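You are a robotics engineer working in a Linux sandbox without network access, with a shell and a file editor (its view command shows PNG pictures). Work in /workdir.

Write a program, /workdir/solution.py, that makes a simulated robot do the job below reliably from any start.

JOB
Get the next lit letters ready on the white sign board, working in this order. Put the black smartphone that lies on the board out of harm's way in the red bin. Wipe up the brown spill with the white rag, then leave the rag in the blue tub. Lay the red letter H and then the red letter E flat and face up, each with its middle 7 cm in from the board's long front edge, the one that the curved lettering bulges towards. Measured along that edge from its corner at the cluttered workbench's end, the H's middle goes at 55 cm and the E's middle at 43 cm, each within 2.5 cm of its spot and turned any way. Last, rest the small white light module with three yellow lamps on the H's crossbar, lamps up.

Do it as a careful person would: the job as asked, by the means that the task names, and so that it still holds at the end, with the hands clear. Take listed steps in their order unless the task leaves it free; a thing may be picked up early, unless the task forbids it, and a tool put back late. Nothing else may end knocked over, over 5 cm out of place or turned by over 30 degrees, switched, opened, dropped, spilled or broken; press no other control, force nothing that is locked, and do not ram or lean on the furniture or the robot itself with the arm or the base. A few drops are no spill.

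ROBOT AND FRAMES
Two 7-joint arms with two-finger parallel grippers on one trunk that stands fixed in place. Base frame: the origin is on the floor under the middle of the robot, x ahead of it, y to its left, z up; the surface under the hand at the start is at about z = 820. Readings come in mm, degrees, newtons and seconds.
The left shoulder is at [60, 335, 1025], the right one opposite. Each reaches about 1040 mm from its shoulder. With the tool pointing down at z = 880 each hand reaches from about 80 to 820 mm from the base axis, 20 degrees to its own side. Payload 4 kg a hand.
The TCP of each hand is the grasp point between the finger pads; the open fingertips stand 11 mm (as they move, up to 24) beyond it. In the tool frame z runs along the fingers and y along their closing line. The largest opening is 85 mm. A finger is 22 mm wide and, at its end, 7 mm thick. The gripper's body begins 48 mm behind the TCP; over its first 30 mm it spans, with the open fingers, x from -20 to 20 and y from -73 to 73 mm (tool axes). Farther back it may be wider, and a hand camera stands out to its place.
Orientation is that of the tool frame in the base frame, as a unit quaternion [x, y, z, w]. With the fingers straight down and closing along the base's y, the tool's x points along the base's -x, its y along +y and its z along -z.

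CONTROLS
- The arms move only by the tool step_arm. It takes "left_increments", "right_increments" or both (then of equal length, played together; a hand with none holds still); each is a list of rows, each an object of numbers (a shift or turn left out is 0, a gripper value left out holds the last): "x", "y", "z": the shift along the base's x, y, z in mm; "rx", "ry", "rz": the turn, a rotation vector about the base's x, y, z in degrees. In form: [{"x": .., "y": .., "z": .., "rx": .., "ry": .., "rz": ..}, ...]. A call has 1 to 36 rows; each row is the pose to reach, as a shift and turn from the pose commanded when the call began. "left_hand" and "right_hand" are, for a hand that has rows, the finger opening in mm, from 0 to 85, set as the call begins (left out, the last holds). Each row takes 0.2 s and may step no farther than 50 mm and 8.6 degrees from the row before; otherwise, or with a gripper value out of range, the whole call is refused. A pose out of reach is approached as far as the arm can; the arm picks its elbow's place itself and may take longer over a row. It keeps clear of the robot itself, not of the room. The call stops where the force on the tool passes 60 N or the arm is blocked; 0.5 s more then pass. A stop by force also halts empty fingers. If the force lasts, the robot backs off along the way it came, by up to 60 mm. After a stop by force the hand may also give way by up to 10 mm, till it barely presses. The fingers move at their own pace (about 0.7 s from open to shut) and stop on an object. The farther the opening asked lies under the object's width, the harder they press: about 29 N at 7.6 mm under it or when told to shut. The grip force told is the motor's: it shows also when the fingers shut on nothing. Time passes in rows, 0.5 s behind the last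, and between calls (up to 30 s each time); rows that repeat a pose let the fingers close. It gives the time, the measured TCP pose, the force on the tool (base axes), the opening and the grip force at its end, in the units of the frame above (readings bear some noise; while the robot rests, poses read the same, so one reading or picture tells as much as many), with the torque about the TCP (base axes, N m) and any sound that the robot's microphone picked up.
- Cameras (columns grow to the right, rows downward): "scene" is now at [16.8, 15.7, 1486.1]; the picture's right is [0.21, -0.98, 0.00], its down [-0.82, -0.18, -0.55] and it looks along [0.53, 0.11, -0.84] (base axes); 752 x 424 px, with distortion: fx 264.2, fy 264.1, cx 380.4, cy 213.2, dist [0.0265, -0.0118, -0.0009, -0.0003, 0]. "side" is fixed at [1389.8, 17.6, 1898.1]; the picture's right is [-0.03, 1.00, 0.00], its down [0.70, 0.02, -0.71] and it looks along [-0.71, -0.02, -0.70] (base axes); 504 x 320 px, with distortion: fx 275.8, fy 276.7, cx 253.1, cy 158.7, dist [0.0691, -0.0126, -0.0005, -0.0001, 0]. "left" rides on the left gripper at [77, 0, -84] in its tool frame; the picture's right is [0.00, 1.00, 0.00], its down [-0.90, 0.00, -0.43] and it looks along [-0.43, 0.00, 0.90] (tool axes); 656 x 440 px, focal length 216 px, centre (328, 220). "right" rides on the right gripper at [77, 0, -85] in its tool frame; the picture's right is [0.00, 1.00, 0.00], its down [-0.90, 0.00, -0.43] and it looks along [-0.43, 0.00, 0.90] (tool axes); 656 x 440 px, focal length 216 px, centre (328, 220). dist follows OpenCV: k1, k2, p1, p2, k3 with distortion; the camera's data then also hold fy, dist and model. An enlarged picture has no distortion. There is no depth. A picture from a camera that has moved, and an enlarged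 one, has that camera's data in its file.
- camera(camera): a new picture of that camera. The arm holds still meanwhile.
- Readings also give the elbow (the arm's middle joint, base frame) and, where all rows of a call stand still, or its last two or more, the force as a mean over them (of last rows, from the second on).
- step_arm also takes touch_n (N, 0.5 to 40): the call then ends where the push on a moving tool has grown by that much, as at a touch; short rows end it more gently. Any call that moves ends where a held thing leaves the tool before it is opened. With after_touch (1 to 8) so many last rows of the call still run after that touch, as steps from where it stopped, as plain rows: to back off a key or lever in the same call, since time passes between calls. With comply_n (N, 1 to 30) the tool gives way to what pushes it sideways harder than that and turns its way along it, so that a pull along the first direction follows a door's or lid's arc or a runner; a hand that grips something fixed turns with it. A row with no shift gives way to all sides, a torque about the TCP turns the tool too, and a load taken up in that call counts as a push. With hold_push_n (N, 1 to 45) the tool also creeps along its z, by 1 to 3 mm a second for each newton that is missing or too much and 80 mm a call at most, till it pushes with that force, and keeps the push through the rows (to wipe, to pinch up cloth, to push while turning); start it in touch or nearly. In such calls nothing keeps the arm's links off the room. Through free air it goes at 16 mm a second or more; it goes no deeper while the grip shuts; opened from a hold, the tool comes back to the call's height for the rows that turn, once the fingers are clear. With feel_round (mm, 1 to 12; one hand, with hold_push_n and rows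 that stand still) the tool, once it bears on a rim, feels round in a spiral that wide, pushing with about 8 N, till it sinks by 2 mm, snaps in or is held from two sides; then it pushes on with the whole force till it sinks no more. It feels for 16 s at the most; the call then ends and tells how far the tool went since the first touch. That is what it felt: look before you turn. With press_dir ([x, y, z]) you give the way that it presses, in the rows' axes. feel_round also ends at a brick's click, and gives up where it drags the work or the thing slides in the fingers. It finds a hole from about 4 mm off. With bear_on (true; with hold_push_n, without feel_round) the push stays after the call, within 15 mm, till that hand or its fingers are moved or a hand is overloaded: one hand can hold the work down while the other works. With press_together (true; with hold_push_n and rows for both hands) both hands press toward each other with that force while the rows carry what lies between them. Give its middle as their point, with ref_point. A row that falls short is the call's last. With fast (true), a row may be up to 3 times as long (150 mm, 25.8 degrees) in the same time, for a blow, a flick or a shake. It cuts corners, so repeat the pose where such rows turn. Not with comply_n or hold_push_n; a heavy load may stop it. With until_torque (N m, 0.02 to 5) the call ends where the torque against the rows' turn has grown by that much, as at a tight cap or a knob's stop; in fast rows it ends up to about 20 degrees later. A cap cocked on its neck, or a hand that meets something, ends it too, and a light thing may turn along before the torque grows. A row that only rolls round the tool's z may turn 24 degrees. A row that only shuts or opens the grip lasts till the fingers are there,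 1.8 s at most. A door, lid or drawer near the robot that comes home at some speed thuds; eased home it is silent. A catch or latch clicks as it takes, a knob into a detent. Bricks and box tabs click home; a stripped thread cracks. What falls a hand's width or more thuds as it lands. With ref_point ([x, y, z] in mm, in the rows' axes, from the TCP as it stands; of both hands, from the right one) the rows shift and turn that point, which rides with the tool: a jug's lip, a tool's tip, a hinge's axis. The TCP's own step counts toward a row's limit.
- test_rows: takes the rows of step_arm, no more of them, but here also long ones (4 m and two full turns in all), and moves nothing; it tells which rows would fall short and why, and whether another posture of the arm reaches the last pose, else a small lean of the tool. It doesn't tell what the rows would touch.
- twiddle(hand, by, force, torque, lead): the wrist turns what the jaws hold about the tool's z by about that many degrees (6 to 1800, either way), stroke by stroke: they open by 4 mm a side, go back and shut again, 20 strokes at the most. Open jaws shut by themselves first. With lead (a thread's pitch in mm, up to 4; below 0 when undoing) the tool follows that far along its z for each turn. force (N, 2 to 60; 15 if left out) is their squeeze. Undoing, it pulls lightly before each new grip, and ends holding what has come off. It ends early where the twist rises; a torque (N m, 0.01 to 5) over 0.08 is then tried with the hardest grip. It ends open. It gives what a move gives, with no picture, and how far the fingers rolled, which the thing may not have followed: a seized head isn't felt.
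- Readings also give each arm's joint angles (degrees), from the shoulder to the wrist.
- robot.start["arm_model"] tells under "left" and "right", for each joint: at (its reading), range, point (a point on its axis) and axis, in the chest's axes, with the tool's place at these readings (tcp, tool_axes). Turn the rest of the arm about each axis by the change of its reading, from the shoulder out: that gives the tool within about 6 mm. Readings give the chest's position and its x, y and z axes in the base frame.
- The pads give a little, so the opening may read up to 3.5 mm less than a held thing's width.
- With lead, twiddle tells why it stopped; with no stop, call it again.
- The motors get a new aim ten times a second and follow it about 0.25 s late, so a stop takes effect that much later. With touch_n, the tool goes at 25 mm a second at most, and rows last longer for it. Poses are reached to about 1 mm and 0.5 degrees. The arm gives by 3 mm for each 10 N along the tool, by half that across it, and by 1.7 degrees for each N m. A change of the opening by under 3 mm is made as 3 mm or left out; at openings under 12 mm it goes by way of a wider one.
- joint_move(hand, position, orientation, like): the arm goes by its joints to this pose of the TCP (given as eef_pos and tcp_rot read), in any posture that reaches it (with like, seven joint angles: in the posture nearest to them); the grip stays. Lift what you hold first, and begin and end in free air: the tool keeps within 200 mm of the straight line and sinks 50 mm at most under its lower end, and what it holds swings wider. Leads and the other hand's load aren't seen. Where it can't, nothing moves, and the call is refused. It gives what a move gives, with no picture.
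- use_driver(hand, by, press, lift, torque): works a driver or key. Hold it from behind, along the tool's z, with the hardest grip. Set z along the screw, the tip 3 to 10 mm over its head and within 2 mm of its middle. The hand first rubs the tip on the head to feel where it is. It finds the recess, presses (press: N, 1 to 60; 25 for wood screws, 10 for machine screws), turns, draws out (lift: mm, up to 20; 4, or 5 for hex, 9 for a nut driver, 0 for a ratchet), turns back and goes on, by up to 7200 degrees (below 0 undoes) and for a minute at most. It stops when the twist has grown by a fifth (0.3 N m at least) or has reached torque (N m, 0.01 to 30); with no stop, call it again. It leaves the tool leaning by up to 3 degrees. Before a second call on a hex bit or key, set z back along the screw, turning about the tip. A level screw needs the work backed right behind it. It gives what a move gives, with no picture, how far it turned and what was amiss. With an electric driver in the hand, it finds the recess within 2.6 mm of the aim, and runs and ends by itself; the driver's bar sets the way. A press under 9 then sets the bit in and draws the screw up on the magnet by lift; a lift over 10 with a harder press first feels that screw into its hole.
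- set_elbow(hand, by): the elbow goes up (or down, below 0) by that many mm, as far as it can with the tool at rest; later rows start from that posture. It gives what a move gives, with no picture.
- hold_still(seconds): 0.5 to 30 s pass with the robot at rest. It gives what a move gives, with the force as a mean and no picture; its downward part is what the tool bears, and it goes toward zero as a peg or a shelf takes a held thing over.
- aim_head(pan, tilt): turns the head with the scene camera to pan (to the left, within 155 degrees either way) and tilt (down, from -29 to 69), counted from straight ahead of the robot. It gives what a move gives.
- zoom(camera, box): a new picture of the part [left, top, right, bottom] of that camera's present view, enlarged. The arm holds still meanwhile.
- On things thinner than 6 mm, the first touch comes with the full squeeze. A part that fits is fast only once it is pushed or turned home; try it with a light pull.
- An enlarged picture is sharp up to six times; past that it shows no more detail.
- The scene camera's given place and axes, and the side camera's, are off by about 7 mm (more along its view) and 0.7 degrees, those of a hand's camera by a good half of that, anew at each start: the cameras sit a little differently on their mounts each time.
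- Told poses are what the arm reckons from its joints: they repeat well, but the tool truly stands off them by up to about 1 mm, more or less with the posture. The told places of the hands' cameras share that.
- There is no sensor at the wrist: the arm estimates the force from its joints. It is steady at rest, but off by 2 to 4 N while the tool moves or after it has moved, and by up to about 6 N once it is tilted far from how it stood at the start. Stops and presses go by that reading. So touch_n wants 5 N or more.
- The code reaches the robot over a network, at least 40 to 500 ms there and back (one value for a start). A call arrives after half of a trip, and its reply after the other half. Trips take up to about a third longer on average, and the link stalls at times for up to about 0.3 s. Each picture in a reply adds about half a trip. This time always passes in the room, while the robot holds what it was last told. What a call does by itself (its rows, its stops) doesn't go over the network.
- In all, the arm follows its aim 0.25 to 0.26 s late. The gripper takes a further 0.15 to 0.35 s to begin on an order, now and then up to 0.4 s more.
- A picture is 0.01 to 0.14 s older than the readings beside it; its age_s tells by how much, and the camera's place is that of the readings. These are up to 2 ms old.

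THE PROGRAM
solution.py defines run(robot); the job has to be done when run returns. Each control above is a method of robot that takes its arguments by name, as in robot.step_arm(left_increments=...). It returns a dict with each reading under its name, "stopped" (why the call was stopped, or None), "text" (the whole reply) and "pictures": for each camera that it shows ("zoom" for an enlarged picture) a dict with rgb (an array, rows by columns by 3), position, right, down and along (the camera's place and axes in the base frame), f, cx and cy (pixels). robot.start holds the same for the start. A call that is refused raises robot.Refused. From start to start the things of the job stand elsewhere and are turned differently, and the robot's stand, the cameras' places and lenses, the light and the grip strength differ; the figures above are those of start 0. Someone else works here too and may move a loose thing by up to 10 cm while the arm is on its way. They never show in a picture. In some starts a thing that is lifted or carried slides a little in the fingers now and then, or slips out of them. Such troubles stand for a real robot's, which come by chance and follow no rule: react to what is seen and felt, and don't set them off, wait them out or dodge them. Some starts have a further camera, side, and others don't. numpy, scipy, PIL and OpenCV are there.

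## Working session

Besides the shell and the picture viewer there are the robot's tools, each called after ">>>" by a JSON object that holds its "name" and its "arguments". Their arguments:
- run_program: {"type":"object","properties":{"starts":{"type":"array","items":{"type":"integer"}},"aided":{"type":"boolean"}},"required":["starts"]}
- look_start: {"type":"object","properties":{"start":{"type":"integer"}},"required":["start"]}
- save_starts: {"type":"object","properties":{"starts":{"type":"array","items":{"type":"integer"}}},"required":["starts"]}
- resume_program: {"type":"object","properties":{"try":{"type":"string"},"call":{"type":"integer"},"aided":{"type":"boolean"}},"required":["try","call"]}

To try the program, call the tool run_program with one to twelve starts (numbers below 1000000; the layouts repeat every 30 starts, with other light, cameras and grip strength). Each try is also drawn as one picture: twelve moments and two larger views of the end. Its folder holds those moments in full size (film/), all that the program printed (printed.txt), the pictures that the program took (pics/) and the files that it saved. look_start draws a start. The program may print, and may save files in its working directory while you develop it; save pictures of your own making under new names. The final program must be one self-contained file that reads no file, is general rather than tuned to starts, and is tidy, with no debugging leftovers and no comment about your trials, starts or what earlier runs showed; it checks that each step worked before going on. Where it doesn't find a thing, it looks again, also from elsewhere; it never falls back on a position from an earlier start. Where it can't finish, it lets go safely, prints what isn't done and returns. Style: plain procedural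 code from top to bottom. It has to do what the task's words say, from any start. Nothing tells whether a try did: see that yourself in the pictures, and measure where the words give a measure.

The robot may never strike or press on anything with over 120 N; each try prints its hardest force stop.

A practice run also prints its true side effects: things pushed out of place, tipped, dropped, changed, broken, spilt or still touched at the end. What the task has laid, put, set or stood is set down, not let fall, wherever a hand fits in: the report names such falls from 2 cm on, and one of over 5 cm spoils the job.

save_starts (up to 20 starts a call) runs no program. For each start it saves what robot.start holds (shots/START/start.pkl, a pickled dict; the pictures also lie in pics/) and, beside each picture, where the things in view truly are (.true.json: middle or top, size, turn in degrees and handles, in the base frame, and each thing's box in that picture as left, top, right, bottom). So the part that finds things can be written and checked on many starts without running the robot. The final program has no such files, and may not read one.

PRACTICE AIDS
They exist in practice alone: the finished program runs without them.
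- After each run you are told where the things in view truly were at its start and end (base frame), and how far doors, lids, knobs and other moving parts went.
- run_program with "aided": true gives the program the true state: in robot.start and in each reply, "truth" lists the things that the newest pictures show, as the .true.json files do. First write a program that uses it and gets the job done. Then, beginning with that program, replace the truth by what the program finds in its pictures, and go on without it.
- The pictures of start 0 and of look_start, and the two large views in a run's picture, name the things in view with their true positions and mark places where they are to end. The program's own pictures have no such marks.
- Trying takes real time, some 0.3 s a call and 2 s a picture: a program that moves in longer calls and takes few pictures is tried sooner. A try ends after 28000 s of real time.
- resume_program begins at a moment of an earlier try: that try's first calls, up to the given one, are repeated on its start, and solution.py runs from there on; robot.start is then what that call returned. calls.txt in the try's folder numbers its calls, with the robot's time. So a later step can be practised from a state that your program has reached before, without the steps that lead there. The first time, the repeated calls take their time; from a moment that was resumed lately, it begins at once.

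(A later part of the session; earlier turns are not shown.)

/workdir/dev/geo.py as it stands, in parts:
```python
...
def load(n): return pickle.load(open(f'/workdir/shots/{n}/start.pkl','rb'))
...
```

>>> {"name": "run_program", "arguments": {"starts": [240,242,244,247,250,252,255,256,257,260,262,269], "aided": true}}

```text
start 240: the program ran to its end; ended at 49 s after 25 calls; force stops 0; side effects: none; picture: runs/012_start240/film.png
truly, at the start (base frame, mm): black smartphone middle [625.0, 476.0, 825.0], turned 41.0 degrees; parts bin middle [569.0, 820.0, 884.0], turned 100.0 degrees; white rag middle [505.0, 248.0, 827.0], its own corners [[437.0, 243.0, 822.0], [458.0, 218.0, 821.0], [540.0, 191.0, 821.0], [508.0, 189.0, 827.0]], 52% lying open; blue plastic tub middle [670.0, 240.0, 843.0], turned -90.0 degrees; red letter h middle [319.0, 612.0, 825.0], turned -90.0 degrees; sign board top [590.0, 300.0, 820.0], turned -90.0 degrees; red letter e middle [261.0, 530.0, 825.0], turned -90.0 degrees; light module middle [314.0, 389.0, 824.0], turned -167.0 degrees; blue backing liner middle [485.0, 10.0, 829.0], its own corners [[412.0, 21.0, 826.0], [830.0, 146.0, 823.0], [830.0, 146.0, 829.0], [411.0, 17.0, 822.0]], 99% lying open; self-adhesive light strip middle [484.0, 10.0, 829.0], its own corners [[452.0, 5.0, 821.0], [831.0, 145.0, 823.0], [831.0, 145.0, 829.0], [451.0, 0.0, 821.0]], 98% lying open; curled blue liner scrap middle [355.0, -19.0, 834.0], its own corners [[388.0, -92.0, 837.0], [385.0, 11.0, 829.0], [389.0, 13.0, 827.0], [388.0, -87.0, 837.0]], 66% lying open
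truly, at the end (base frame, mm): black smartphone middle [625.0, 476.0, 825.0], turned 41.0 degrees; parts bin middle [569.0, 820.0, 884.0], turned 100.0 degrees; white rag middle [505.0, 248.0, 827.0], its own corners [[437.0, 243.0, 822.0], [458.0, 218.0, 821.0], [540.0, 191.0, 821.0], [508.0, 189.0, 827.0]], 52% lying open; blue plastic tub middle [670.0, 240.0, 843.0], turned -90.0 degrees; red letter h middle [319.0, 612.0, 825.0], turned -90.0 degrees; sign board top [590.0, 300.0, 820.0], turned -90.0 degrees; red letter e middle [261.0, 530.0, 825.0], turned -90.0 degrees; light module middle [314.0, 389.0, 824.0], turned -167.0 degrees; curled blue liner scrap middle [355.0, -19.0, 834.0], its own corners [[388.0, -92.0, 837.0], [385.0, 11.0, 829.0], [389.0, 13.0, 827.0], [388.0, -87.0, 837.0]], 66% lying open; self-adhesive light strip middle [484.0, 10.0, 829.0], its own corners [[452.0, 5.0, 821.0], [831.0, 145.0, 823.0], [831.0, 145.0, 829.0], [451.0, 0.0, 821.0]], 98% lying open; blue backing liner middle [485.0, 10.0, 829.0], its own corners [[412.0, 21.0, 826.0], [830.0, 146.0, 823.0], [830.0, 146.0, 829.0], [411.0, 17.0, 822.0]], 99% lying open
[-34.9, 8.7, -24.2, 131.1, 5.6, 40.9, -6.1]

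start 242: the program ran to its end; ended at 54 s after 26 calls; force stops 0; side effects: none; picture: runs/012_start242/film.png
truly, at the start (base frame, mm): black smartphone middle [699.0, 496.0, 825.0], turned -118.0 degrees; parts bin middle [637.0, 738.0, 882.0], turned 130.0 degrees; white rag middle [555.0, 298.0, 827.0], its own corners [[487.0, 293.0, 822.0], [508.0, 268.0, 821.0], [590.0, 241.0, 821.0], [558.0, 239.0, 827.0]], 52% lying open; blue plastic tub middle [728.0, 342.0, 843.0], turned 90.0 degrees; red letter h middle [319.0, 645.0, 825.0], turned -90.0 degrees; sign board top [640.0, 350.0, 820.0], turned -90.0 degrees; red letter e middle [298.0, 468.0, 825.0], turned -90.0 degrees; light module middle [557.0, 382.0, 822.0], turned -55.0 degrees; curled blue liner scrap middle [405.0, 31.0, 834.0], its own corners [[438.0, -42.0, 837.0], [435.0, 61.0, 829.0], [439.0, 63.0, 827.0], [438.0, -37.0, 837.0]], 66% lying open; blue backing liner middle [535.0, 60.0, 829.0], its own corners [[462.0, 71.0, 826.0], [880.0, 196.0, 823.0], [880.0, 196.0, 829.0], [461.0, 67.0, 822.0]], 99% lying open; self-adhesive light strip middle [534.0, 60.0, 829.0], its own corners [[502.0, 55.0, 821.0], [881.0, 195.0, 823.0], [881.0, 195.0, 829.0], [501.0, 50.0, 821.0]], 98% lying open
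truly, at the end (base frame, mm): black smartphone middle [699.0, 496.0, 825.0], turned -118.0 degrees; parts bin middle [637.0, 738.0, 882.0], turned 130.0 degrees; white rag middle [555.0, 298.0, 827.0], its own corners [[487.0, 293.0, 822.0], [508.0, 268.0, 821.0], [590.0, 241.0, 821.0], [558.0, 239.0, 827.0]], 52% lying open; blue plastic tub middle [728.0, 342.0, 843.0], turned 90.0 degrees; red letter h middle [319.0, 645.0, 825.0], turned -90.0 degrees; sign board top [640.0, 350.0, 820.0], turned -90.0 degrees; red letter e middle [298.0, 468.0, 825.0], turned -90.0 degrees; light module middle [557.0, 382.0, 822.0], turned -55.0 degrees; black smartphone side button middle [704.0, 451.0, 825.0], slid to -0.0 (shut 0.0, open 1.0); self-adhesive light strip middle [534.0, 60.0, 829.0], its own corners [[502.0, 55.0, 821.0], [881.0, 195.0, 823.0], [881.0, 195.0, 829.0], [501.0, 50.0, 821.0]], 98% lying open; blue backing liner middle [535.0, 60.0, 829.0], its own corners [[462.0, 71.0, 826.0], [880.0, 196.0, 823.0], [880.0, 196.0, 829.0], [461.0, 67.0, 822.0]], 99% lying open; curled blue liner scrap middle [405.0, 31.0, 834.0], its own corners [[438.0, -42.0, 837.0], [435.0, 61.0, 829.0], [439.0, 63.0, 827.0], [438.0, -37.0, 837.0]], 66% lying open; silver foil pouch middle [956.0, 510.0, 823.0]; light strip reel middle [909.0, 151.0, 826.0], turned -90.0 degrees
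truly, parts that move: black smartphone side button slides from 0 (shut) to 1 (open) mm: -0 at the start, -0 to -0 on the way, -0 at the end
[-26.8, 38.9, -35.0, 87.8, 24.6, 60.9, 40.6]

start 244: the program ran to its end; ended at 52 s after 25 calls; force stops 0; side effects: none; picture: runs/012_start244/film.png
truly, at the start (base frame, mm): black smartphone middle [697.0, 455.0, 825.0], turned -111.0 degrees; parts bin middle [511.0, 724.0, 883.0], turned -136.0 degrees; white rag middle [505.0, 298.0, 827.0], its own corners [[437.0, 293.0, 822.0], [458.0, 268.0, 821.0], [540.0, 241.0, 821.0], [508.0, 239.0, 827.0]], 52% lying open; blue plastic tub middle [656.0, 286.0, 843.0], turned -173.0 degrees; red letter h middle [267.0, 843.0, 825.0], turned -90.0 degrees; sign board top [590.0, 350.0, 820.0], turned -90.0 degrees; red letter e middle [240.0, 571.0, 825.0], turned -90.0 degrees; light module middle [391.0, 222.0, 822.0], turned -38.0 degrees; curled blue liner scrap middle [355.0, 31.0, 834.0], its own corners [[388.0, -42.0, 837.0], [385.0, 61.0, 829.0], [389.0, 63.0, 827.0], [388.0, -37.0, 837.0]], 66% lying open; blue backing liner middle [485.0, 60.0, 829.0], its own corners [[412.0, 71.0, 826.0], [830.0, 196.0, 823.0], [830.0, 196.0, 829.0], [411.0, 67.0, 822.0]], 99% lying open; self-adhesive light strip middle [484.0, 60.0, 829.0], its own corners [[452.0, 55.0, 821.0], [831.0, 195.0, 823.0], [831.0, 195.0, 829.0], [451.0, 50.0, 821.0]], 98% lying open
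truly, at the end (base frame, mm): black smartphone middle [697.0, 455.0, 825.0], turned -111.0 degrees; parts bin middle [511.0, 724.0, 883.0], turned -136.0 degrees; white rag middle [505.0, 298.0, 827.0], its own corners [[437.0, 293.0, 822.0], [458.0, 268.0, 821.0], [540.0, 241.0, 821.0], [508.0, 239.0, 827.0]], 52% lying open; blue plastic tub middle [656.0, 286.0, 843.0], turned -173.0 degrees; red letter h middle [267.0, 843.0, 825.0], turned -90.0 degrees; sign board top [590.0, 350.0, 820.0], turned -90.0 degrees; red letter e middle [240.0, 571.0, 825.0], turned -90.0 degrees; light module middle [391.0, 222.0, 822.0], turned -38.0 degrees; self-adhesive light strip middle [484.0, 60.0, 829.0], its own corners [[452.0, 55.0, 821.0], [831.0, 195.0, 823.0], [831.0, 195.0, 829.0], [451.0, 50.0, 821.0]], 98% lying open; blue backing liner middle [485.0, 60.0, 829.0], its own corners [[412.0, 71.0, 826.0], [830.0, 196.0, 823.0], [830.0, 196.0, 829.0], [411.0, 67.0, 822.0]], 99% lying open; curled blue liner scrap middle [355.0, 31.0, 834.0], its own corners [[388.0, -42.0, 837.0], [385.0, 61.0, 829.0], [389.0, 63.0, 827.0], [388.0, -37.0, 837.0]], 66% lying open
truly, parts that move: black smartphone side button slides from 0 (shut) to 1 (open) mm: -0 at the start, -0 to -0 on the way, -0 at the end
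[-12.4, 22.5, -39.7, 116.5, 19.5, 47.6, -0.5]

start 247: the program ran to its end; ended at 51 s after 25 calls; force stops 0; side effects: none; picture: runs/012_start247/film.png
truly, at the start (base frame, mm): black smartphone middle [623.0, 336.0, 825.0], turned -114.0 degrees; parts bin middle [639.0, 766.0, 884.0], turned 150.0 degrees; white rag middle [505.0, 148.0, 827.0], its own corners [[437.0, 143.0, 822.0], [458.0, 118.0, 821.0], [540.0, 91.0, 821.0], [508.0, 89.0, 827.0]], 52% lying open; blue plastic tub middle [678.0, 163.0, 843.0], turned 100.0 degrees; red letter h middle [241.0, 632.0, 825.0], turned -90.0 degrees; sign board top [590.0, 200.0, 820.0], turned -90.0 degrees; red letter e middle [224.0, 428.0, 825.0], turned -90.0 degrees; light module middle [412.0, 304.0, 822.0], turned 73.0 degrees; curled blue liner scrap middle [355.0, -119.0, 834.0], its own corners [[388.0, -192.0, 837.0], [385.0, -89.0, 829.0], [389.0, -87.0, 827.0], [388.0, -187.0, 837.0]], 66% lying open; self-adhesive light strip middle [484.0, -90.0, 829.0], its own corners [[452.0, -95.0, 821.0], [831.0, 45.0, 823.0], [831.0, 45.0, 829.0], [451.0, -99.0, 821.0]], 98% lying open; blue backing liner middle [485.0, -90.0, 829.0], its own corners [[412.0, -79.0, 826.0], [830.0, 46.0, 823.0], [830.0, 46.0, 829.0], [411.0, -83.0, 822.0]], 99% lying open
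truly, at the end (base frame, mm): black smartphone middle [623.0, 336.0, 825.0], turned -114.0 degrees; parts bin middle [639.0, 766.0, 884.0], turned 150.0 degrees; white rag middle [505.0, 148.0, 827.0], its own corners [[437.0, 143.0, 822.0], [458.0, 118.0, 821.0], [540.0, 91.0, 821.0], [508.0, 89.0, 827.0]], 52% lying open; blue plastic tub middle [678.0, 163.0, 843.0], turned 100.0 degrees; red letter h middle [241.0, 632.0, 825.0], turned -90.0 degrees; sign board top [590.0, 200.0, 820.0], turned -90.0 degrees; red letter e middle [224.0, 428.0, 825.0], turned -90.0 degrees; light module middle [412.0, 304.0, 822.0], turned 73.0 degrees; black smartphone side button middle [631.0, 292.0, 825.0], slid to -0.0 (shut 0.0, open 1.0); self-adhesive light strip middle [484.0, -90.0, 829.0], its own corners [[452.0, -95.0, 821.0], [831.0, 45.0, 823.0], [831.0, 45.0, 829.0], [451.0, -99.0, 821.0]], 98% lying open; blue backing liner middle [485.0, -90.0, 829.0], its own corners [[412.0, -79.0, 826.0], [830.0, 46.0, 823.0], [830.0, 46.0, 829.0], [411.0, -83.0, 822.0]], 99% lying open; curled blue liner scrap middle [355.0, -119.0, 834.0], its own corners [[388.0, -192.0, 837.0], [385.0, -89.0, 829.0], [389.0, -87.0, 827.0], [388.0, -187.0, 837.0]], 66% lying open
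truly, parts that move: black smartphone side button slides from 0 (shut) to 1 (open) mm: -0 at the start, -0 to -0 on the way, -0 at the end
[-10.1, 19.3, -18.3, 116.1, 8.8, 46.2, -86.5]

start 250: the program ran to its end; ended at 52 s after 25 calls; force stops 0; side effects: none; picture: runs/012_start250/film.png
truly, at the start (base frame, mm): black smartphone middle [660.0, 557.0, 825.0], turned 120.0 degrees; parts bin middle [877.0, 750.0, 882.0], turned -20.0 degrees; white rag middle [505.0, 248.0, 827.0], its own corners [[437.0, 243.0, 822.0], [458.0, 218.0, 821.0], [540.0, 191.0, 821.0], [508.0, 189.0, 827.0]], 52% lying open; blue plastic tub middle [644.0, 319.0, 843.0], turned 95.0 degrees; red letter h middle [276.0, 733.0, 825.0], turned -90.0 degrees; sign board top [590.0, 300.0, 820.0], turned -90.0 degrees; red letter e middle [250.0, 525.0, 825.0], turned -90.0 degrees; light module middle [201.0, 454.0, 822.0], turned -45.0 degrees; curled blue liner scrap middle [355.0, -19.0, 834.0], its own corners [[388.0, -92.0, 837.0], [385.0, 11.0, 829.0], [389.0, 13.0, 827.0], [388.0, -87.0, 837.0]], 66% lying open; self-adhesive light strip middle [484.0, 10.0, 829.0], its own corners [[452.0, 5.0, 821.0], [831.0, 145.0, 823.0], [831.0, 145.0, 829.0], [451.0, 0.0, 821.0]], 98% lying open; blue backing liner middle [485.0, 10.0, 829.0], its own corners [[412.0, 21.0, 826.0], [830.0, 146.0, 823.0], [830.0, 146.0, 829.0], [411.0, 17.0, 822.0]], 99% lying open
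truly, at the end (base frame, mm): black smartphone middle [660.0, 557.0, 825.0], turned 120.0 degrees; parts bin middle [877.0, 750.0, 882.0], turned -20.0 degrees; white rag middle [505.0, 248.0, 827.0], its own corners [[437.0, 243.0, 822.0], [458.0, 218.0, 821.0], [540.0, 191.0, 821.0], [508.0, 189.0, 827.0]], 52% lying open; blue plastic tub middle [644.0, 319.0, 843.0], turned 95.0 degrees; red letter h middle [276.0, 733.0, 825.0], turned -90.0 degrees; sign board top [590.0, 300.0, 820.0], turned -90.0 degrees; red letter e middle [250.0, 525.0, 825.0], turned -90.0 degrees; light module middle [223.0, 397.0, 823.0], turned -47.0 degrees
[-49.6, -1.7, -7.5, 141.6, -0.5, 40.3, 87.6]

start 252: the program ran to its end; ended at 48 s after 25 calls; force stops 0; side effects: none; picture: runs/012_start252/film.png
truly, at the start (base frame, mm): black smartphone middle [664.0, 565.0, 825.0], turned 177.0 degrees; parts bin middle [476.0, 719.0, 884.0], turned 75.0 degrees; white rag middle [505.0, 298.0, 827.0], its own corners [[437.0, 293.0, 822.0], [458.0, 268.0, 821.0], [540.0, 241.0, 821.0], [508.0, 239.0, 827.0]], 52% lying open; blue plastic tub middle [704.0, 353.0, 843.0], turned 12.0 degrees; red letter h middle [260.0, 756.0, 825.0], turned -90.0 degrees; sign board top [590.0, 350.0, 820.0], turned -90.0 degrees; red letter e middle [220.0, 673.0, 825.0], turned -90.0 degrees; light module middle [584.0, 439.0, 822.0], turned -153.0 degrees; curled blue liner scrap middle [355.0, 31.0, 834.0], its own corners [[388.0, -42.0, 837.0], [385.0, 61.0, 829.0], [389.0, 63.0, 827.0], [388.0, -37.0, 837.0]], 66% lying open; blue backing liner middle [485.0, 60.0, 829.0], its own corners [[412.0, 71.0, 826.0], [830.0, 196.0, 823.0], [830.0, 196.0,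 829.0], [411.0, 67.0, 822.0]], 99% lying open; self-adhesive light strip middle [484.0, 60.0, 829.0], its own corners [[452.0, 55.0, 821.0], [831.0, 195.0, 823.0], [831.0, 195.0, 829.0], [451.0, 51.0, 821.0]], 98% lying open
truly, at the end (base frame, mm): black smartphone middle [664.0, 565.0, 825.0], turned 177.0 degrees; parts bin middle [476.0, 719.0, 884.0], turned 75.0 degrees; white rag middle [505.0, 298.0, 827.0], its own corners [[437.0, 293.0, 822.0], [458.0, 268.0, 821.0], [540.0, 241.0, 821.0], [508.0, 239.0, 827.0]], 52% lying open; blue plastic tub middle [704.0, 353.0, 843.0], turned 12.0 degrees; red letter h middle [260.0, 756.0, 825.0], turned -90.0 degrees; sign board top [590.0, 350.0, 820.0], turned -90.0 degrees; red letter e middle [220.0, 673.0, 825.0], turned -90.0 degrees; light module middle [584.0, 439.0, 822.0], turned -153.0 degrees; black smartphone side button middle [625.0, 542.0, 825.0], slid to -0.0 (shut 0.0, open 1.0); silver foil pouch middle [906.0, 510.0, 823.0]; self-adhesive light strip middle [484.0, 60.0, 829.0], its own corners [[452.0, 55.0, 821.0], [831.0, 195.0, 823.0], [831.0, 195.0, 829.0], [451.0, 51.0, 821.0]], 98% lying open; blue backing liner middle [485.0, 60.0, 829.0], its own corners [[412.0, 71.0, 826.0], [830.0, 196.0, 823.0], [830.0, 196.0, 829.0], [411.0, 67.0, 822.0]], 99% lying open; light strip reel middle [859.0, 151.0, 826.0], turned -90.0 degrees
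truly, parts that move: black smartphone side button slides from 0 (shut) to 1 (open) mm: -0 at the start, -0 to -0 on the way, -0 at the end
[-15.5, 38.4, -6.7, 80.5, 5.1, 61.3, -19.0]

start 255: the program ran to its end; ended at 57 s after 25 calls; force stops 0; side effects: none; picture: runs/012_start255/film.png
truly, at the start (base frame, mm): black smartphone middle [717.0, 274.0, 825.0], turned -120.0 degrees; parts bin middle [937.0, 580.0, 882.0], turned 111.0 degrees; white rag middle [555.0, 98.0, 827.0], its own corners [[487.0, 93.0, 822.0], [508.0, 68.0, 821.0], [590.0, 41.0, 821.0], [558.0, 39.0, 827.0]], 52% lying open; blue plastic tub middle [732.0, 74.0, 843.0], turned -173.0 degrees; red letter h middle [347.0, 514.0, 825.0], turned -90.0 degrees; sign board top [640.0, 150.0, 820.0], turned -90.0 degrees; red letter e middle [288.0, 256.0, 825.0], turned -90.0 degrees; light module middle [241.0, 177.0, 822.0], turned -116.0 degrees; curled blue liner scrap middle [405.0, -169.0, 834.0], its own corners [[438.0, -242.0, 837.0], [435.0, -139.0, 829.0], [439.0, -137.0, 827.0], [438.0, -237.0, 837.0]], 66% lying open; self-adhesive light strip middle [534.0, -140.0, 829.0], its own corners [[502.0, -145.0, 821.0], [881.0, -5.0, 823.0], [881.0, -5.0, 829.0], [501.0, -150.0, 821.0]], 98% lying open; blue backing liner middle [535.0, -140.0, 829.0], its own corners [[462.0, -129.0, 826.0], [880.0, -4.0, 823.0], [880.0, -4.0, 829.0], [461.0, -133.0, 822.0]], 99% lying open
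truly, at the end (base frame, mm): black smartphone middle [717.0, 274.0, 825.0], turned -120.0 degrees; parts bin middle [937.0, 580.0, 882.0], turned 111.0 degrees; white rag middle [555.0, 98.0, 827.0], its own corners [[487.0, 93.0, 822.0], [508.0, 68.0, 821.0], [590.0, 41.0, 821.0], [558.0, 39.0, 827.0]], 52% lying open; blue plastic tub middle [732.0, 74.0, 843.0], turned -173.0 degrees; red letter h middle [347.0, 514.0, 825.0], turned -90.0 degrees; sign board top [640.0, 150.0, 820.0], turned -90.0 degrees; red letter e middle [288.0, 256.0, 825.0], turned -90.0 degrees; light module middle [241.0, 177.0, 822.0], turned -116.0 degrees; curled blue liner scrap middle [405.0, -169.0, 834.0], its own corners [[438.0, -242.0, 837.0], [435.0, -139.0, 829.0], [439.0, -137.0, 827.0], [438.0, -237.0, 837.0]], 66% lying open; self-adhesive light strip middle [534.0, -140.0, 829.0], its own corners [[502.0, -145.0, 821.0], [881.0, -5.0, 823.0], [881.0, -5.0, 829.0], [501.0, -150.0, 821.0]], 98% lying open; blue backing liner middle [535.0, -140.0, 829.0], its own corners [[462.0, -129.0, 826.0], [880.0, -4.0, 823.0], [880.0, -4.0, 829.0], [461.0, -133.0, 822.0]], 99% lying open
truly, parts that move: black smartphone side button slides from 0 (shut) to 1 (open) mm: -0 at the start, -0 to -0 on the way, -0 at the end
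[1.3, 7.5, -41.5, 133.8, 7.2, 41.0, 68.0]

start 256: the program ran to its end; ended at 55 s after 25 calls; force stops 0; side effects: none; picture: runs/012_start256/film.png
truly, at the start (base frame, mm): black smartphone middle [613.0, 315.0, 825.0], turned 102.0 degrees; parts bin middle [657.0, 695.0, 882.0], turned 96.0 degrees; white rag middle [505.0, 148.0, 827.0], its own corners [[437.0, 143.0, 822.0], [458.0, 118.0, 821.0], [540.0, 91.0, 821.0], [508.0, 89.0, 827.0]], 52% lying open; blue plastic tub middle [666.0, 154.0, 843.0], turned 98.0 degrees; red letter h middle [280.0, 567.0, 825.0], turned -90.0 degrees; sign board top [590.0, 200.0, 820.0], turned -90.0 degrees; red letter e middle [256.0, 307.0, 826.0], turned -90.0 degrees; light module middle [499.0, 462.0, 822.0], turned 142.0 degrees; curled blue liner scrap middle [355.0, -119.0, 834.0], its own corners [[388.0, -192.0, 837.0], [385.0, -89.0, 829.0], [389.0, -87.0, 827.0], [388.0, -187.0, 837.0]], 66% lying open; self-adhesive light strip middle [484.0, -90.0, 829.0], its own corners [[452.0, -95.0, 821.0], [831.0, 45.0, 823.0], [831.0, 45.0, 829.0], [451.0, -99.0, 821.0]], 98% lying open; blue backing liner middle [485.0, -90.0, 829.0], its own corners [[412.0, -79.0, 826.0], [830.0, 46.0, 823.0], [830.0, 46.0, 829.0], [411.0, -83.0, 822.0]], 99% lying open
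truly, at the end (base frame, mm): black smartphone middle [613.0, 315.0, 825.0], turned 102.0 degrees; parts bin middle [657.0, 695.0, 882.0], turned 96.0 degrees; white rag middle [505.0, 148.0, 827.0], its own corners [[437.0, 143.0, 822.0], [458.0, 118.0, 821.0], [540.0, 91.0, 821.0], [508.0, 89.0, 827.0]], 52% lying open; blue plastic tub middle [666.0, 154.0, 843.0], turned 98.0 degrees; red letter h middle [280.0, 567.0, 825.0], turned -90.0 degrees; sign board top [590.0, 200.0, 820.0], turned -90.0 degrees; red letter e middle [256.0, 307.0, 826.0], turned -90.0 degrees; light module middle [499.0, 462.0, 822.0], turned 142.0 degrees; silver foil pouch middle [906.0, 360.0, 823.0]
[-31.6, 31.2, -21.4, 96.8, 13.0, 54.2, 43.4]

start 257: the program ran to its end; ended at 51 s after 25 calls; force stops 0; side effects: none; picture: runs/012_start257/film.png
truly, at the start (base frame, mm): black smartphone middle [474.0, 452.0, 825.0], turned 70.0 degrees; parts bin middle [801.0, 643.0, 883.0], turned -106.0 degrees; white rag middle [455.0, 98.0, 827.0], its own corners [[387.0, 93.0, 822.0], [408.0, 68.0, 821.0], [490.0, 41.0, 821.0], [458.0, 39.0, 827.0]], 52% lying open; blue plastic tub middle [620.0, 90.0, 843.0], turned -90.0 degrees; red letter h middle [249.0, 357.0, 826.0], turned -90.0 degrees; sign board top [540.0, 150.0, 820.0], turned -90.0 degrees; red letter e middle [199.0, 205.0, 826.0], turned -90.0 degrees; light module middle [298.0, 234.0, 822.0], turned -49.0 degrees; blue backing liner middle [435.0, -140.0, 829.0], its own corners [[362.0, -129.0, 826.0], [780.0, -4.0, 823.0], [780.0, -4.0, 829.0], [361.0, -133.0, 822.0]], 99% lying open; self-adhesive light strip middle [434.0, -140.0, 829.0], its own corners [[402.0, -145.0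, 821.0], [781.0, -5.0, 823.0], [781.0, -5.0, 829.0], [401.0, -150.0, 821.0]], 98% lying open; curled blue liner scrap middle [305.0, -169.0, 834.0], its own corners [[338.0, -242.0, 837.0], [335.0, -139.0, 829.0], [339.0, -137.0, 827.0], [338.0, -237.0, 837.0]], 66% lying open
truly, at the end (base frame, mm): black smartphone middle [474.0, 452.0, 825.0], turned 70.0 degrees; parts bin middle [801.0, 643.0, 883.0], turned -106.0 degrees; white rag middle [455.0, 98.0, 827.0], its own corners [[387.0, 93.0, 822.0], [408.0, 68.0, 821.0], [490.0, 41.0, 821.0], [458.0, 39.0, 827.0]], 52% lying open; blue plastic tub middle [620.0, 90.0, 843.0], turned -90.0 degrees; red letter h middle [249.0, 357.0, 826.0], turned -90.0 degrees; sign board top [540.0, 150.0, 820.0], turned -90.0 degrees; red letter e middle [199.0, 205.0, 826.0], turned -90.0 degrees; light module middle [298.0, 234.0, 822.0], turned -49.0 degrees; self-adhesive light strip middle [434.0, -140.0, 829.0], its own corners [[402.0, -145.0, 821.0], [781.0, -5.0, 823.0], [781.0, -5.0, 829.0], [401.0, -150.0, 821.0]], 98% lying open; blue backing liner middle [435.0, -140.0, 829.0], its own corners [[362.0, -129.0, 826.0], [780.0, -4.0, 823.0], [780.0, -4.0, 829.0], [361.0, -133.0, 822.0]], 99% lying open; curled blue liner scrap middle [305.0, -169.0, 834.0], its own corners [[338.0, -242.0, 837.0], [335.0, -139.0, 829.0], [339.0, -137.0, 827.0], [338.0, -237.0, 837.0]], 66% lying open
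[3.8, 8.0, -19.6, 131.8, 3.9, 40.7, 22.6]

start 260: the program ran to its end; ended at 50 s after 25 calls; force stops 0; side effects: none; picture: runs/012_start260/film.png
truly, at the start (base frame, mm): black smartphone middle [596.0, 499.0, 825.0], turned 105.0 degrees; parts bin middle [650.0, 681.0, 882.0], turned -77.0 degrees; white rag middle [455.0, 248.0, 827.0], its own corners [[387.0, 243.0, 822.0], [408.0, 218.0, 821.0], [490.0, 191.0, 821.0], [458.0, 189.0, 827.0]], 52% lying open; blue plastic tub middle [643.0, 348.0, 843.0], turned 4.0 degrees; red letter h middle [244.0, 705.0, 825.0], turned -90.0 degrees; sign board top [540.0, 300.0, 820.0], turned -90.0 degrees; red letter e middle [192.0, 555.0, 825.0], turned -90.0 degrees; light module middle [328.0, 497.0, 823.0], turned 148.0 degrees; blue backing liner middle [435.0, 10.0, 829.0], its own corners [[362.0, 21.0, 826.0], [780.0, 146.0, 823.0], [780.0, 146.0, 829.0], [361.0, 17.0, 822.0]], 99% lying open; self-adhesive light strip middle [434.0, 10.0, 829.0], its own corners [[402.0, 5.0, 821.0], [781.0, 145.0, 823.0], [781.0, 145.0, 829.0], [401.0, 0.0, 821.0]], 98% lying open; curled blue liner scrap middle [305.0, -19.0, 834.0], its own corners [[338.0, -92.0, 837.0], [335.0, 11.0, 829.0], [339.0, 13.0, 827.0], [338.0, -87.0, 837.0]], 66% lying open
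truly, at the end (base frame, mm): black smartphone middle [596.0, 499.0, 825.0], turned 105.0 degrees; parts bin middle [650.0, 681.0, 882.0], turned -77.0 degrees; white rag middle [455.0, 248.0, 827.0], its own corners [[387.0, 243.0, 822.0], [408.0, 218.0, 821.0], [490.0, 191.0, 821.0], [458.0, 189.0, 827.0]], 52% lying open; blue plastic tub middle [643.0, 348.0, 843.0], turned 4.0 degrees; red letter h middle [244.0, 705.0, 825.0], turned -90.0 degrees; sign board top [540.0, 300.0, 820.0], turned -90.0 degrees; red letter e middle [192.0, 555.0, 825.0], turned -90.0 degrees; light module middle [328.0, 497.0, 823.0], turned 148.0 degrees; small black relay middle [604.0, -624.0, 814.0], turned -86.0 degrees
[-46.4, 14.6, -16.8, 122.8, 6.0, 43.0, 57.7]

start 262: the program ran to its end; ended at 61 s after 26 calls; force stops 0; side effects: none; picture: runs/012_start262/film.png
truly, at the start (base frame, mm): black smartphone middle [714.0, 441.0, 825.0], turned 108.0 degrees; parts bin middle [902.0, 791.0, 883.0], turned 140.0 degrees; white rag middle [555.0, 248.0, 827.0], its own corners [[487.0, 243.0, 822.0], [508.0, 218.0, 821.0], [590.0, 191.0, 821.0], [558.0, 189.0, 827.0]], 52% lying open; blue plastic tub middle [702.0, 256.0, 843.0], turned 82.0 degrees; red letter h middle [310.0, 711.0, 825.0], turned -90.0 degrees; sign board top [640.0, 300.0, 820.0], turned -90.0 degrees; red letter e middle [272.0, 473.0, 825.0], turned -90.0 degrees; light module middle [461.0, 394.0, 822.0], turned -27.0 degrees; curled blue liner scrap middle [405.0, -19.0, 834.0], its own corners [[438.0, -92.0, 837.0], [435.0, 11.0, 829.0], [439.0, 13.0, 827.0], [438.0, -87.0, 837.0]], 66% lying open; self-adhesive light strip middle [534.0, 10.0, 829.0],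 its own corners [[502.0, 5.0, 821.0], [881.0, 145.0, 823.0], [881.0, 145.0, 829.0], [501.0, 0.0, 821.0]], 98% lying open; blue backing liner middle [535.0, 10.0, 829.0], its own corners [[462.0, 21.0, 826.0], [880.0, 146.0, 823.0], [880.0, 146.0, 829.0], [461.0, 17.0, 822.0]], 99% lying open
truly, at the end (base frame, mm): black smartphone middle [714.0, 441.0, 825.0], turned 108.0 degrees; parts bin middle [902.0, 791.0, 883.0], turned 140.0 degrees; white rag middle [555.0, 248.0, 827.0], its own corners [[487.0, 243.0, 822.0], [508.0, 218.0, 821.0], [590.0, 191.0, 821.0], [558.0, 189.0, 827.0]], 52% lying open; blue plastic tub middle [702.0, 256.0, 843.0], turned 82.0 degrees; red letter h middle [310.0, 711.0, 825.0], turned -90.0 degrees; sign board top [640.0, 300.0, 820.0], turned -90.0 degrees; red letter e middle [272.0, 473.0, 825.0], turned -90.0 degrees; light module middle [461.0, 394.0, 822.0], turned -27.0 degrees; self-adhesive light strip middle [534.0, 10.0, 829.0], its own corners [[502.0, 5.0, 821.0], [881.0, 145.0, 823.0], [881.0, 145.0, 829.0], [501.0, 0.0, 821.0]], 98% lying open; blue backing liner middle [535.0, 10.0, 829.0], its own corners [[462.0, 21.0, 826.0], [880.0, 146.0, 823.0], [880.0, 146.0, 829.0], [461.0, 17.0, 822.0]], 99% lying open; curled blue liner scrap middle [405.0, -19.0, 834.0], its own corners [[438.0, -92.0, 837.0], [435.0, 11.0, 829.0], [439.0, 13.0, 827.0], [438.0, -87.0, 837.0]], 66% lying open
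[-34.0, 28.2, -35.2, 106.4, 20.6, 51.8, 16.2]

start 269: the program ran to its end; ended at 56 s after 25 calls; force stops 0; side effects: none; picture: runs/012_start269/film.png
truly, at the start (base frame, mm): black smartphone middle [642.0, 509.0, 825.0], turned 84.0 degrees; parts bin middle [671.0, 876.0, 883.0], turned 173.0 degrees; white rag middle [505.0, 298.0, 827.0], its own corners [[437.0, 293.0, 822.0], [458.0, 268.0, 821.0], [540.0, 241.0, 821.0], [508.0, 239.0, 827.0]], 52% lying open; blue plastic tub middle [670.0, 290.0, 843.0], turned -90.0 degrees; red letter h middle [263.0, 620.0, 825.0], turned -90.0 degrees; sign board top [590.0, 350.0, 820.0], turned -90.0 degrees; red letter e middle [221.0, 512.0, 825.0], turned -90.0 degrees; light module middle [218.0, 407.0, 822.0], turned -134.0 degrees; curled blue liner scrap middle [355.0, 31.0, 834.0], its own corners [[388.0, -42.0, 837.0], [385.0, 61.0, 829.0], [389.0, 63.0, 827.0], [388.0, -37.0, 837.0]], 66% lying open; blue backing liner middle [485.0, 60.0, 829.0], its own corners [[412.0, 71.0, 826.0], [830.0, 196.0, 823.0], [830.0, 196.0, 829.0], [411.0, 67.0, 822.0]], 99% lying open; self-adhesive light strip middle [484.0, 60.0, 829.0], its own corners [[452.0, 55.0, 821.0], [831.0, 195.0, 823.0], [831.0, 195.0, 829.0], [451.0, 51.0, 821.0]], 98% lying open
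truly, at the end (base frame, mm): black smartphone middle [642.0, 509.0, 825.0], turned 84.0 degrees; parts bin middle [671.0, 876.0, 883.0], turned 173.0 degrees; white rag middle [505.0, 298.0, 827.0], its own corners [[437.0, 293.0, 822.0], [458.0, 268.0, 821.0], [540.0, 241.0, 821.0], [508.0, 239.0, 827.0]], 52% lying open; blue plastic tub middle [670.0, 290.0, 843.0], turned -90.0 degrees; red letter h middle [263.0, 620.0, 825.0], turned -90.0 degrees; sign board top [590.0, 350.0, 820.0], turned -90.0 degrees; red letter e middle [221.0, 512.0, 825.0], turned -90.0 degrees; light module middle [218.0, 407.0, 822.0], turned -134.0 degrees; curled blue liner scrap middle [355.0, 31.0, 834.0], its own corners [[388.0, -42.0, 837.0], [385.0, 61.0, 829.0], [389.0, 63.0, 827.0], [388.0, -37.0, 837.0]], 66% lying open; self-adhesive light strip middle [484.0, 60.0, 829.0], its own corners [[452.0, 55.0, 821.0], [831.0, 195.0, 823.0], [831.0, 195.0, 829.0], [451.0, 51.0, 821.0]], 98% lying open; blue backing liner middle [485.0, 60.0, 829.0], its own corners [[412.0, 71.0, 826.0], [830.0, 196.0, 823.0], [830.0, 196.0, 829.0], [411.0, 67.0, 822.0]], 99% lying open
[-61.8, -3.4, -32.9, 142.5, -2.8, 40.4, -15.0]
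```

```bash
cd /workdir && cat > dev/data.py <<'E'
import pickle,glob,numpy as np,cv2
def sets(pat='012_start*'):
    return {int(d.split('start')[-1]):d+'/shots.pkl' for d in sorted(glob.glob('/workdir/runs/'+pat))}
def get(f): return pickle.load(open(f,'rb'))
def sheet(ims,cols,path,w=None,labels=None):
    out=[]
    for i,m in enumerate(ims):
        m=np.ascontiguousarray(m if m.ndim==3 else np.repeat(m[...,None],3,2)).astype(np.uint8)
        if w: m=cv2.resize(m,(w,int(m.shape[0]*w/m.shape[1])),interpolation=cv2.INTER_AREA)
        if labels: cv2.putText(m,str(labels[i]),(3,14),0,0.5,(0,255,0),1)
        out.append(m)
    H=max(m.shape[0] for m in out); W=max(m.shape[1] for m in out)
    out=[np.pad(m,((0,H-m.shape[0]),(0,W-m.shape[1]),(0,0))) for m in out]
    while len(out)%cols: out.append(out[0]*0)
    cv2.imwrite(path,np.vstack([np.hstack(out[i:i+cols]) for i in range(0,len(out),cols)])[:,:,::-1])
E
cd dev && python3 -c "
from data import *
S=sets(); P=get(S[262])[1:]
sheet([p['rgb'] for p in P],3,'m1.png',labels=[p['tag'] for p in P])"
```

```text
(no output)
```

View /workdir/dev/m1.png

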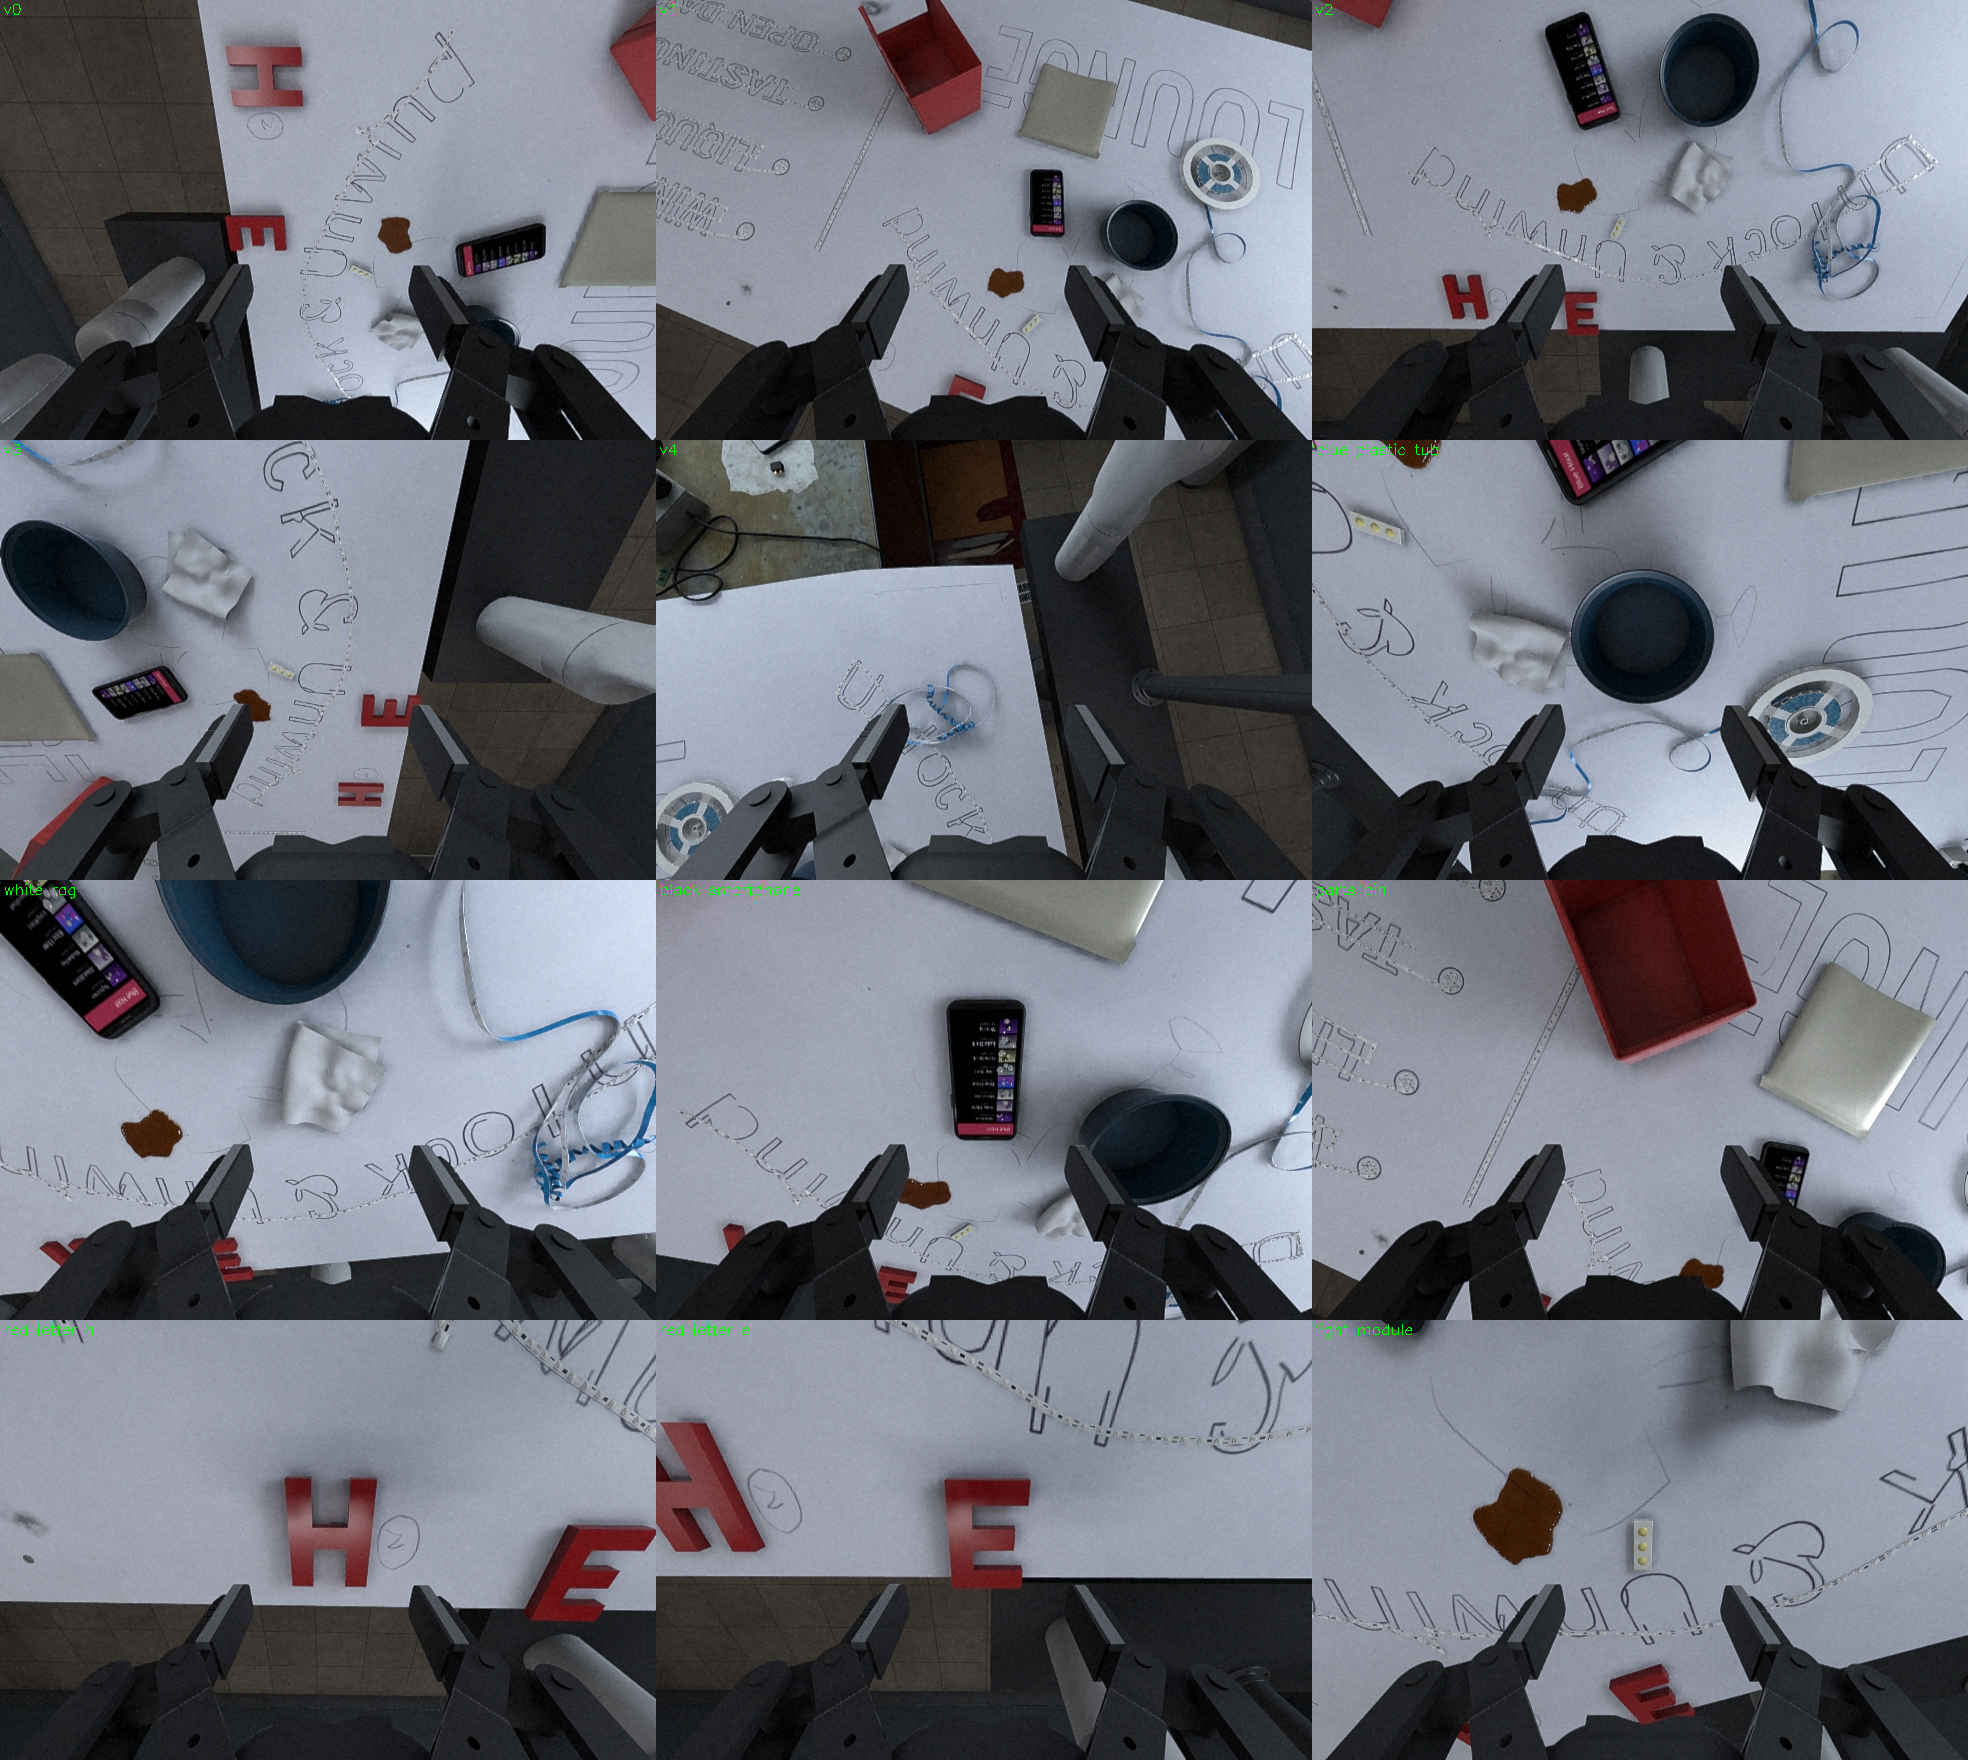

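```bash
cd /workdir/dev && cat > col.py <<'E'
from data import *
S=sets(); ims=[];lab=[]
for n in S:
    P=get(S[n]); p=P[3]
    c=p['rgb'].astype(np.float32)
    up=c[:250].reshape(-1,3); L=up.sum(1); w=np.median(up[L>np.percentile(L,60)],0)
    b=cv2.GaussianBlur(c,(0,0),1.2)/w
    warm=np.log((b[...,0]+b[...,1])/2+.02)-np.log(b[...,2]+.02)
    print(n,w, (c[:250].min(2)>250).mean().round(3))
    ims+= [p['rgb'][:300,60:600],np.clip(128+warm*600,0,255)[:300,60:600]]; lab+=[n,'']
sheet(ims,4,'m1.png',labels=lab,w=480)
E
python3 col.py
```

```text
240 [196. 215. 234.] 0.0
242 [166. 180. 201.] 0.0
244 [198. 213. 228.] 0.0
247 [167. 177. 194.] 0.0
250 [157. 183. 210.] 0.0
252 [159. 173. 191.] 0.0
255 [123. 129. 141.] 0.0
256 [163. 179. 195.] 0.0
257 [162. 171. 184.] 0.0
260 [175. 198. 222.] 0.0
262 [163. 172. 189.] 0.0
269 [189. 206. 226.] 0.0
```

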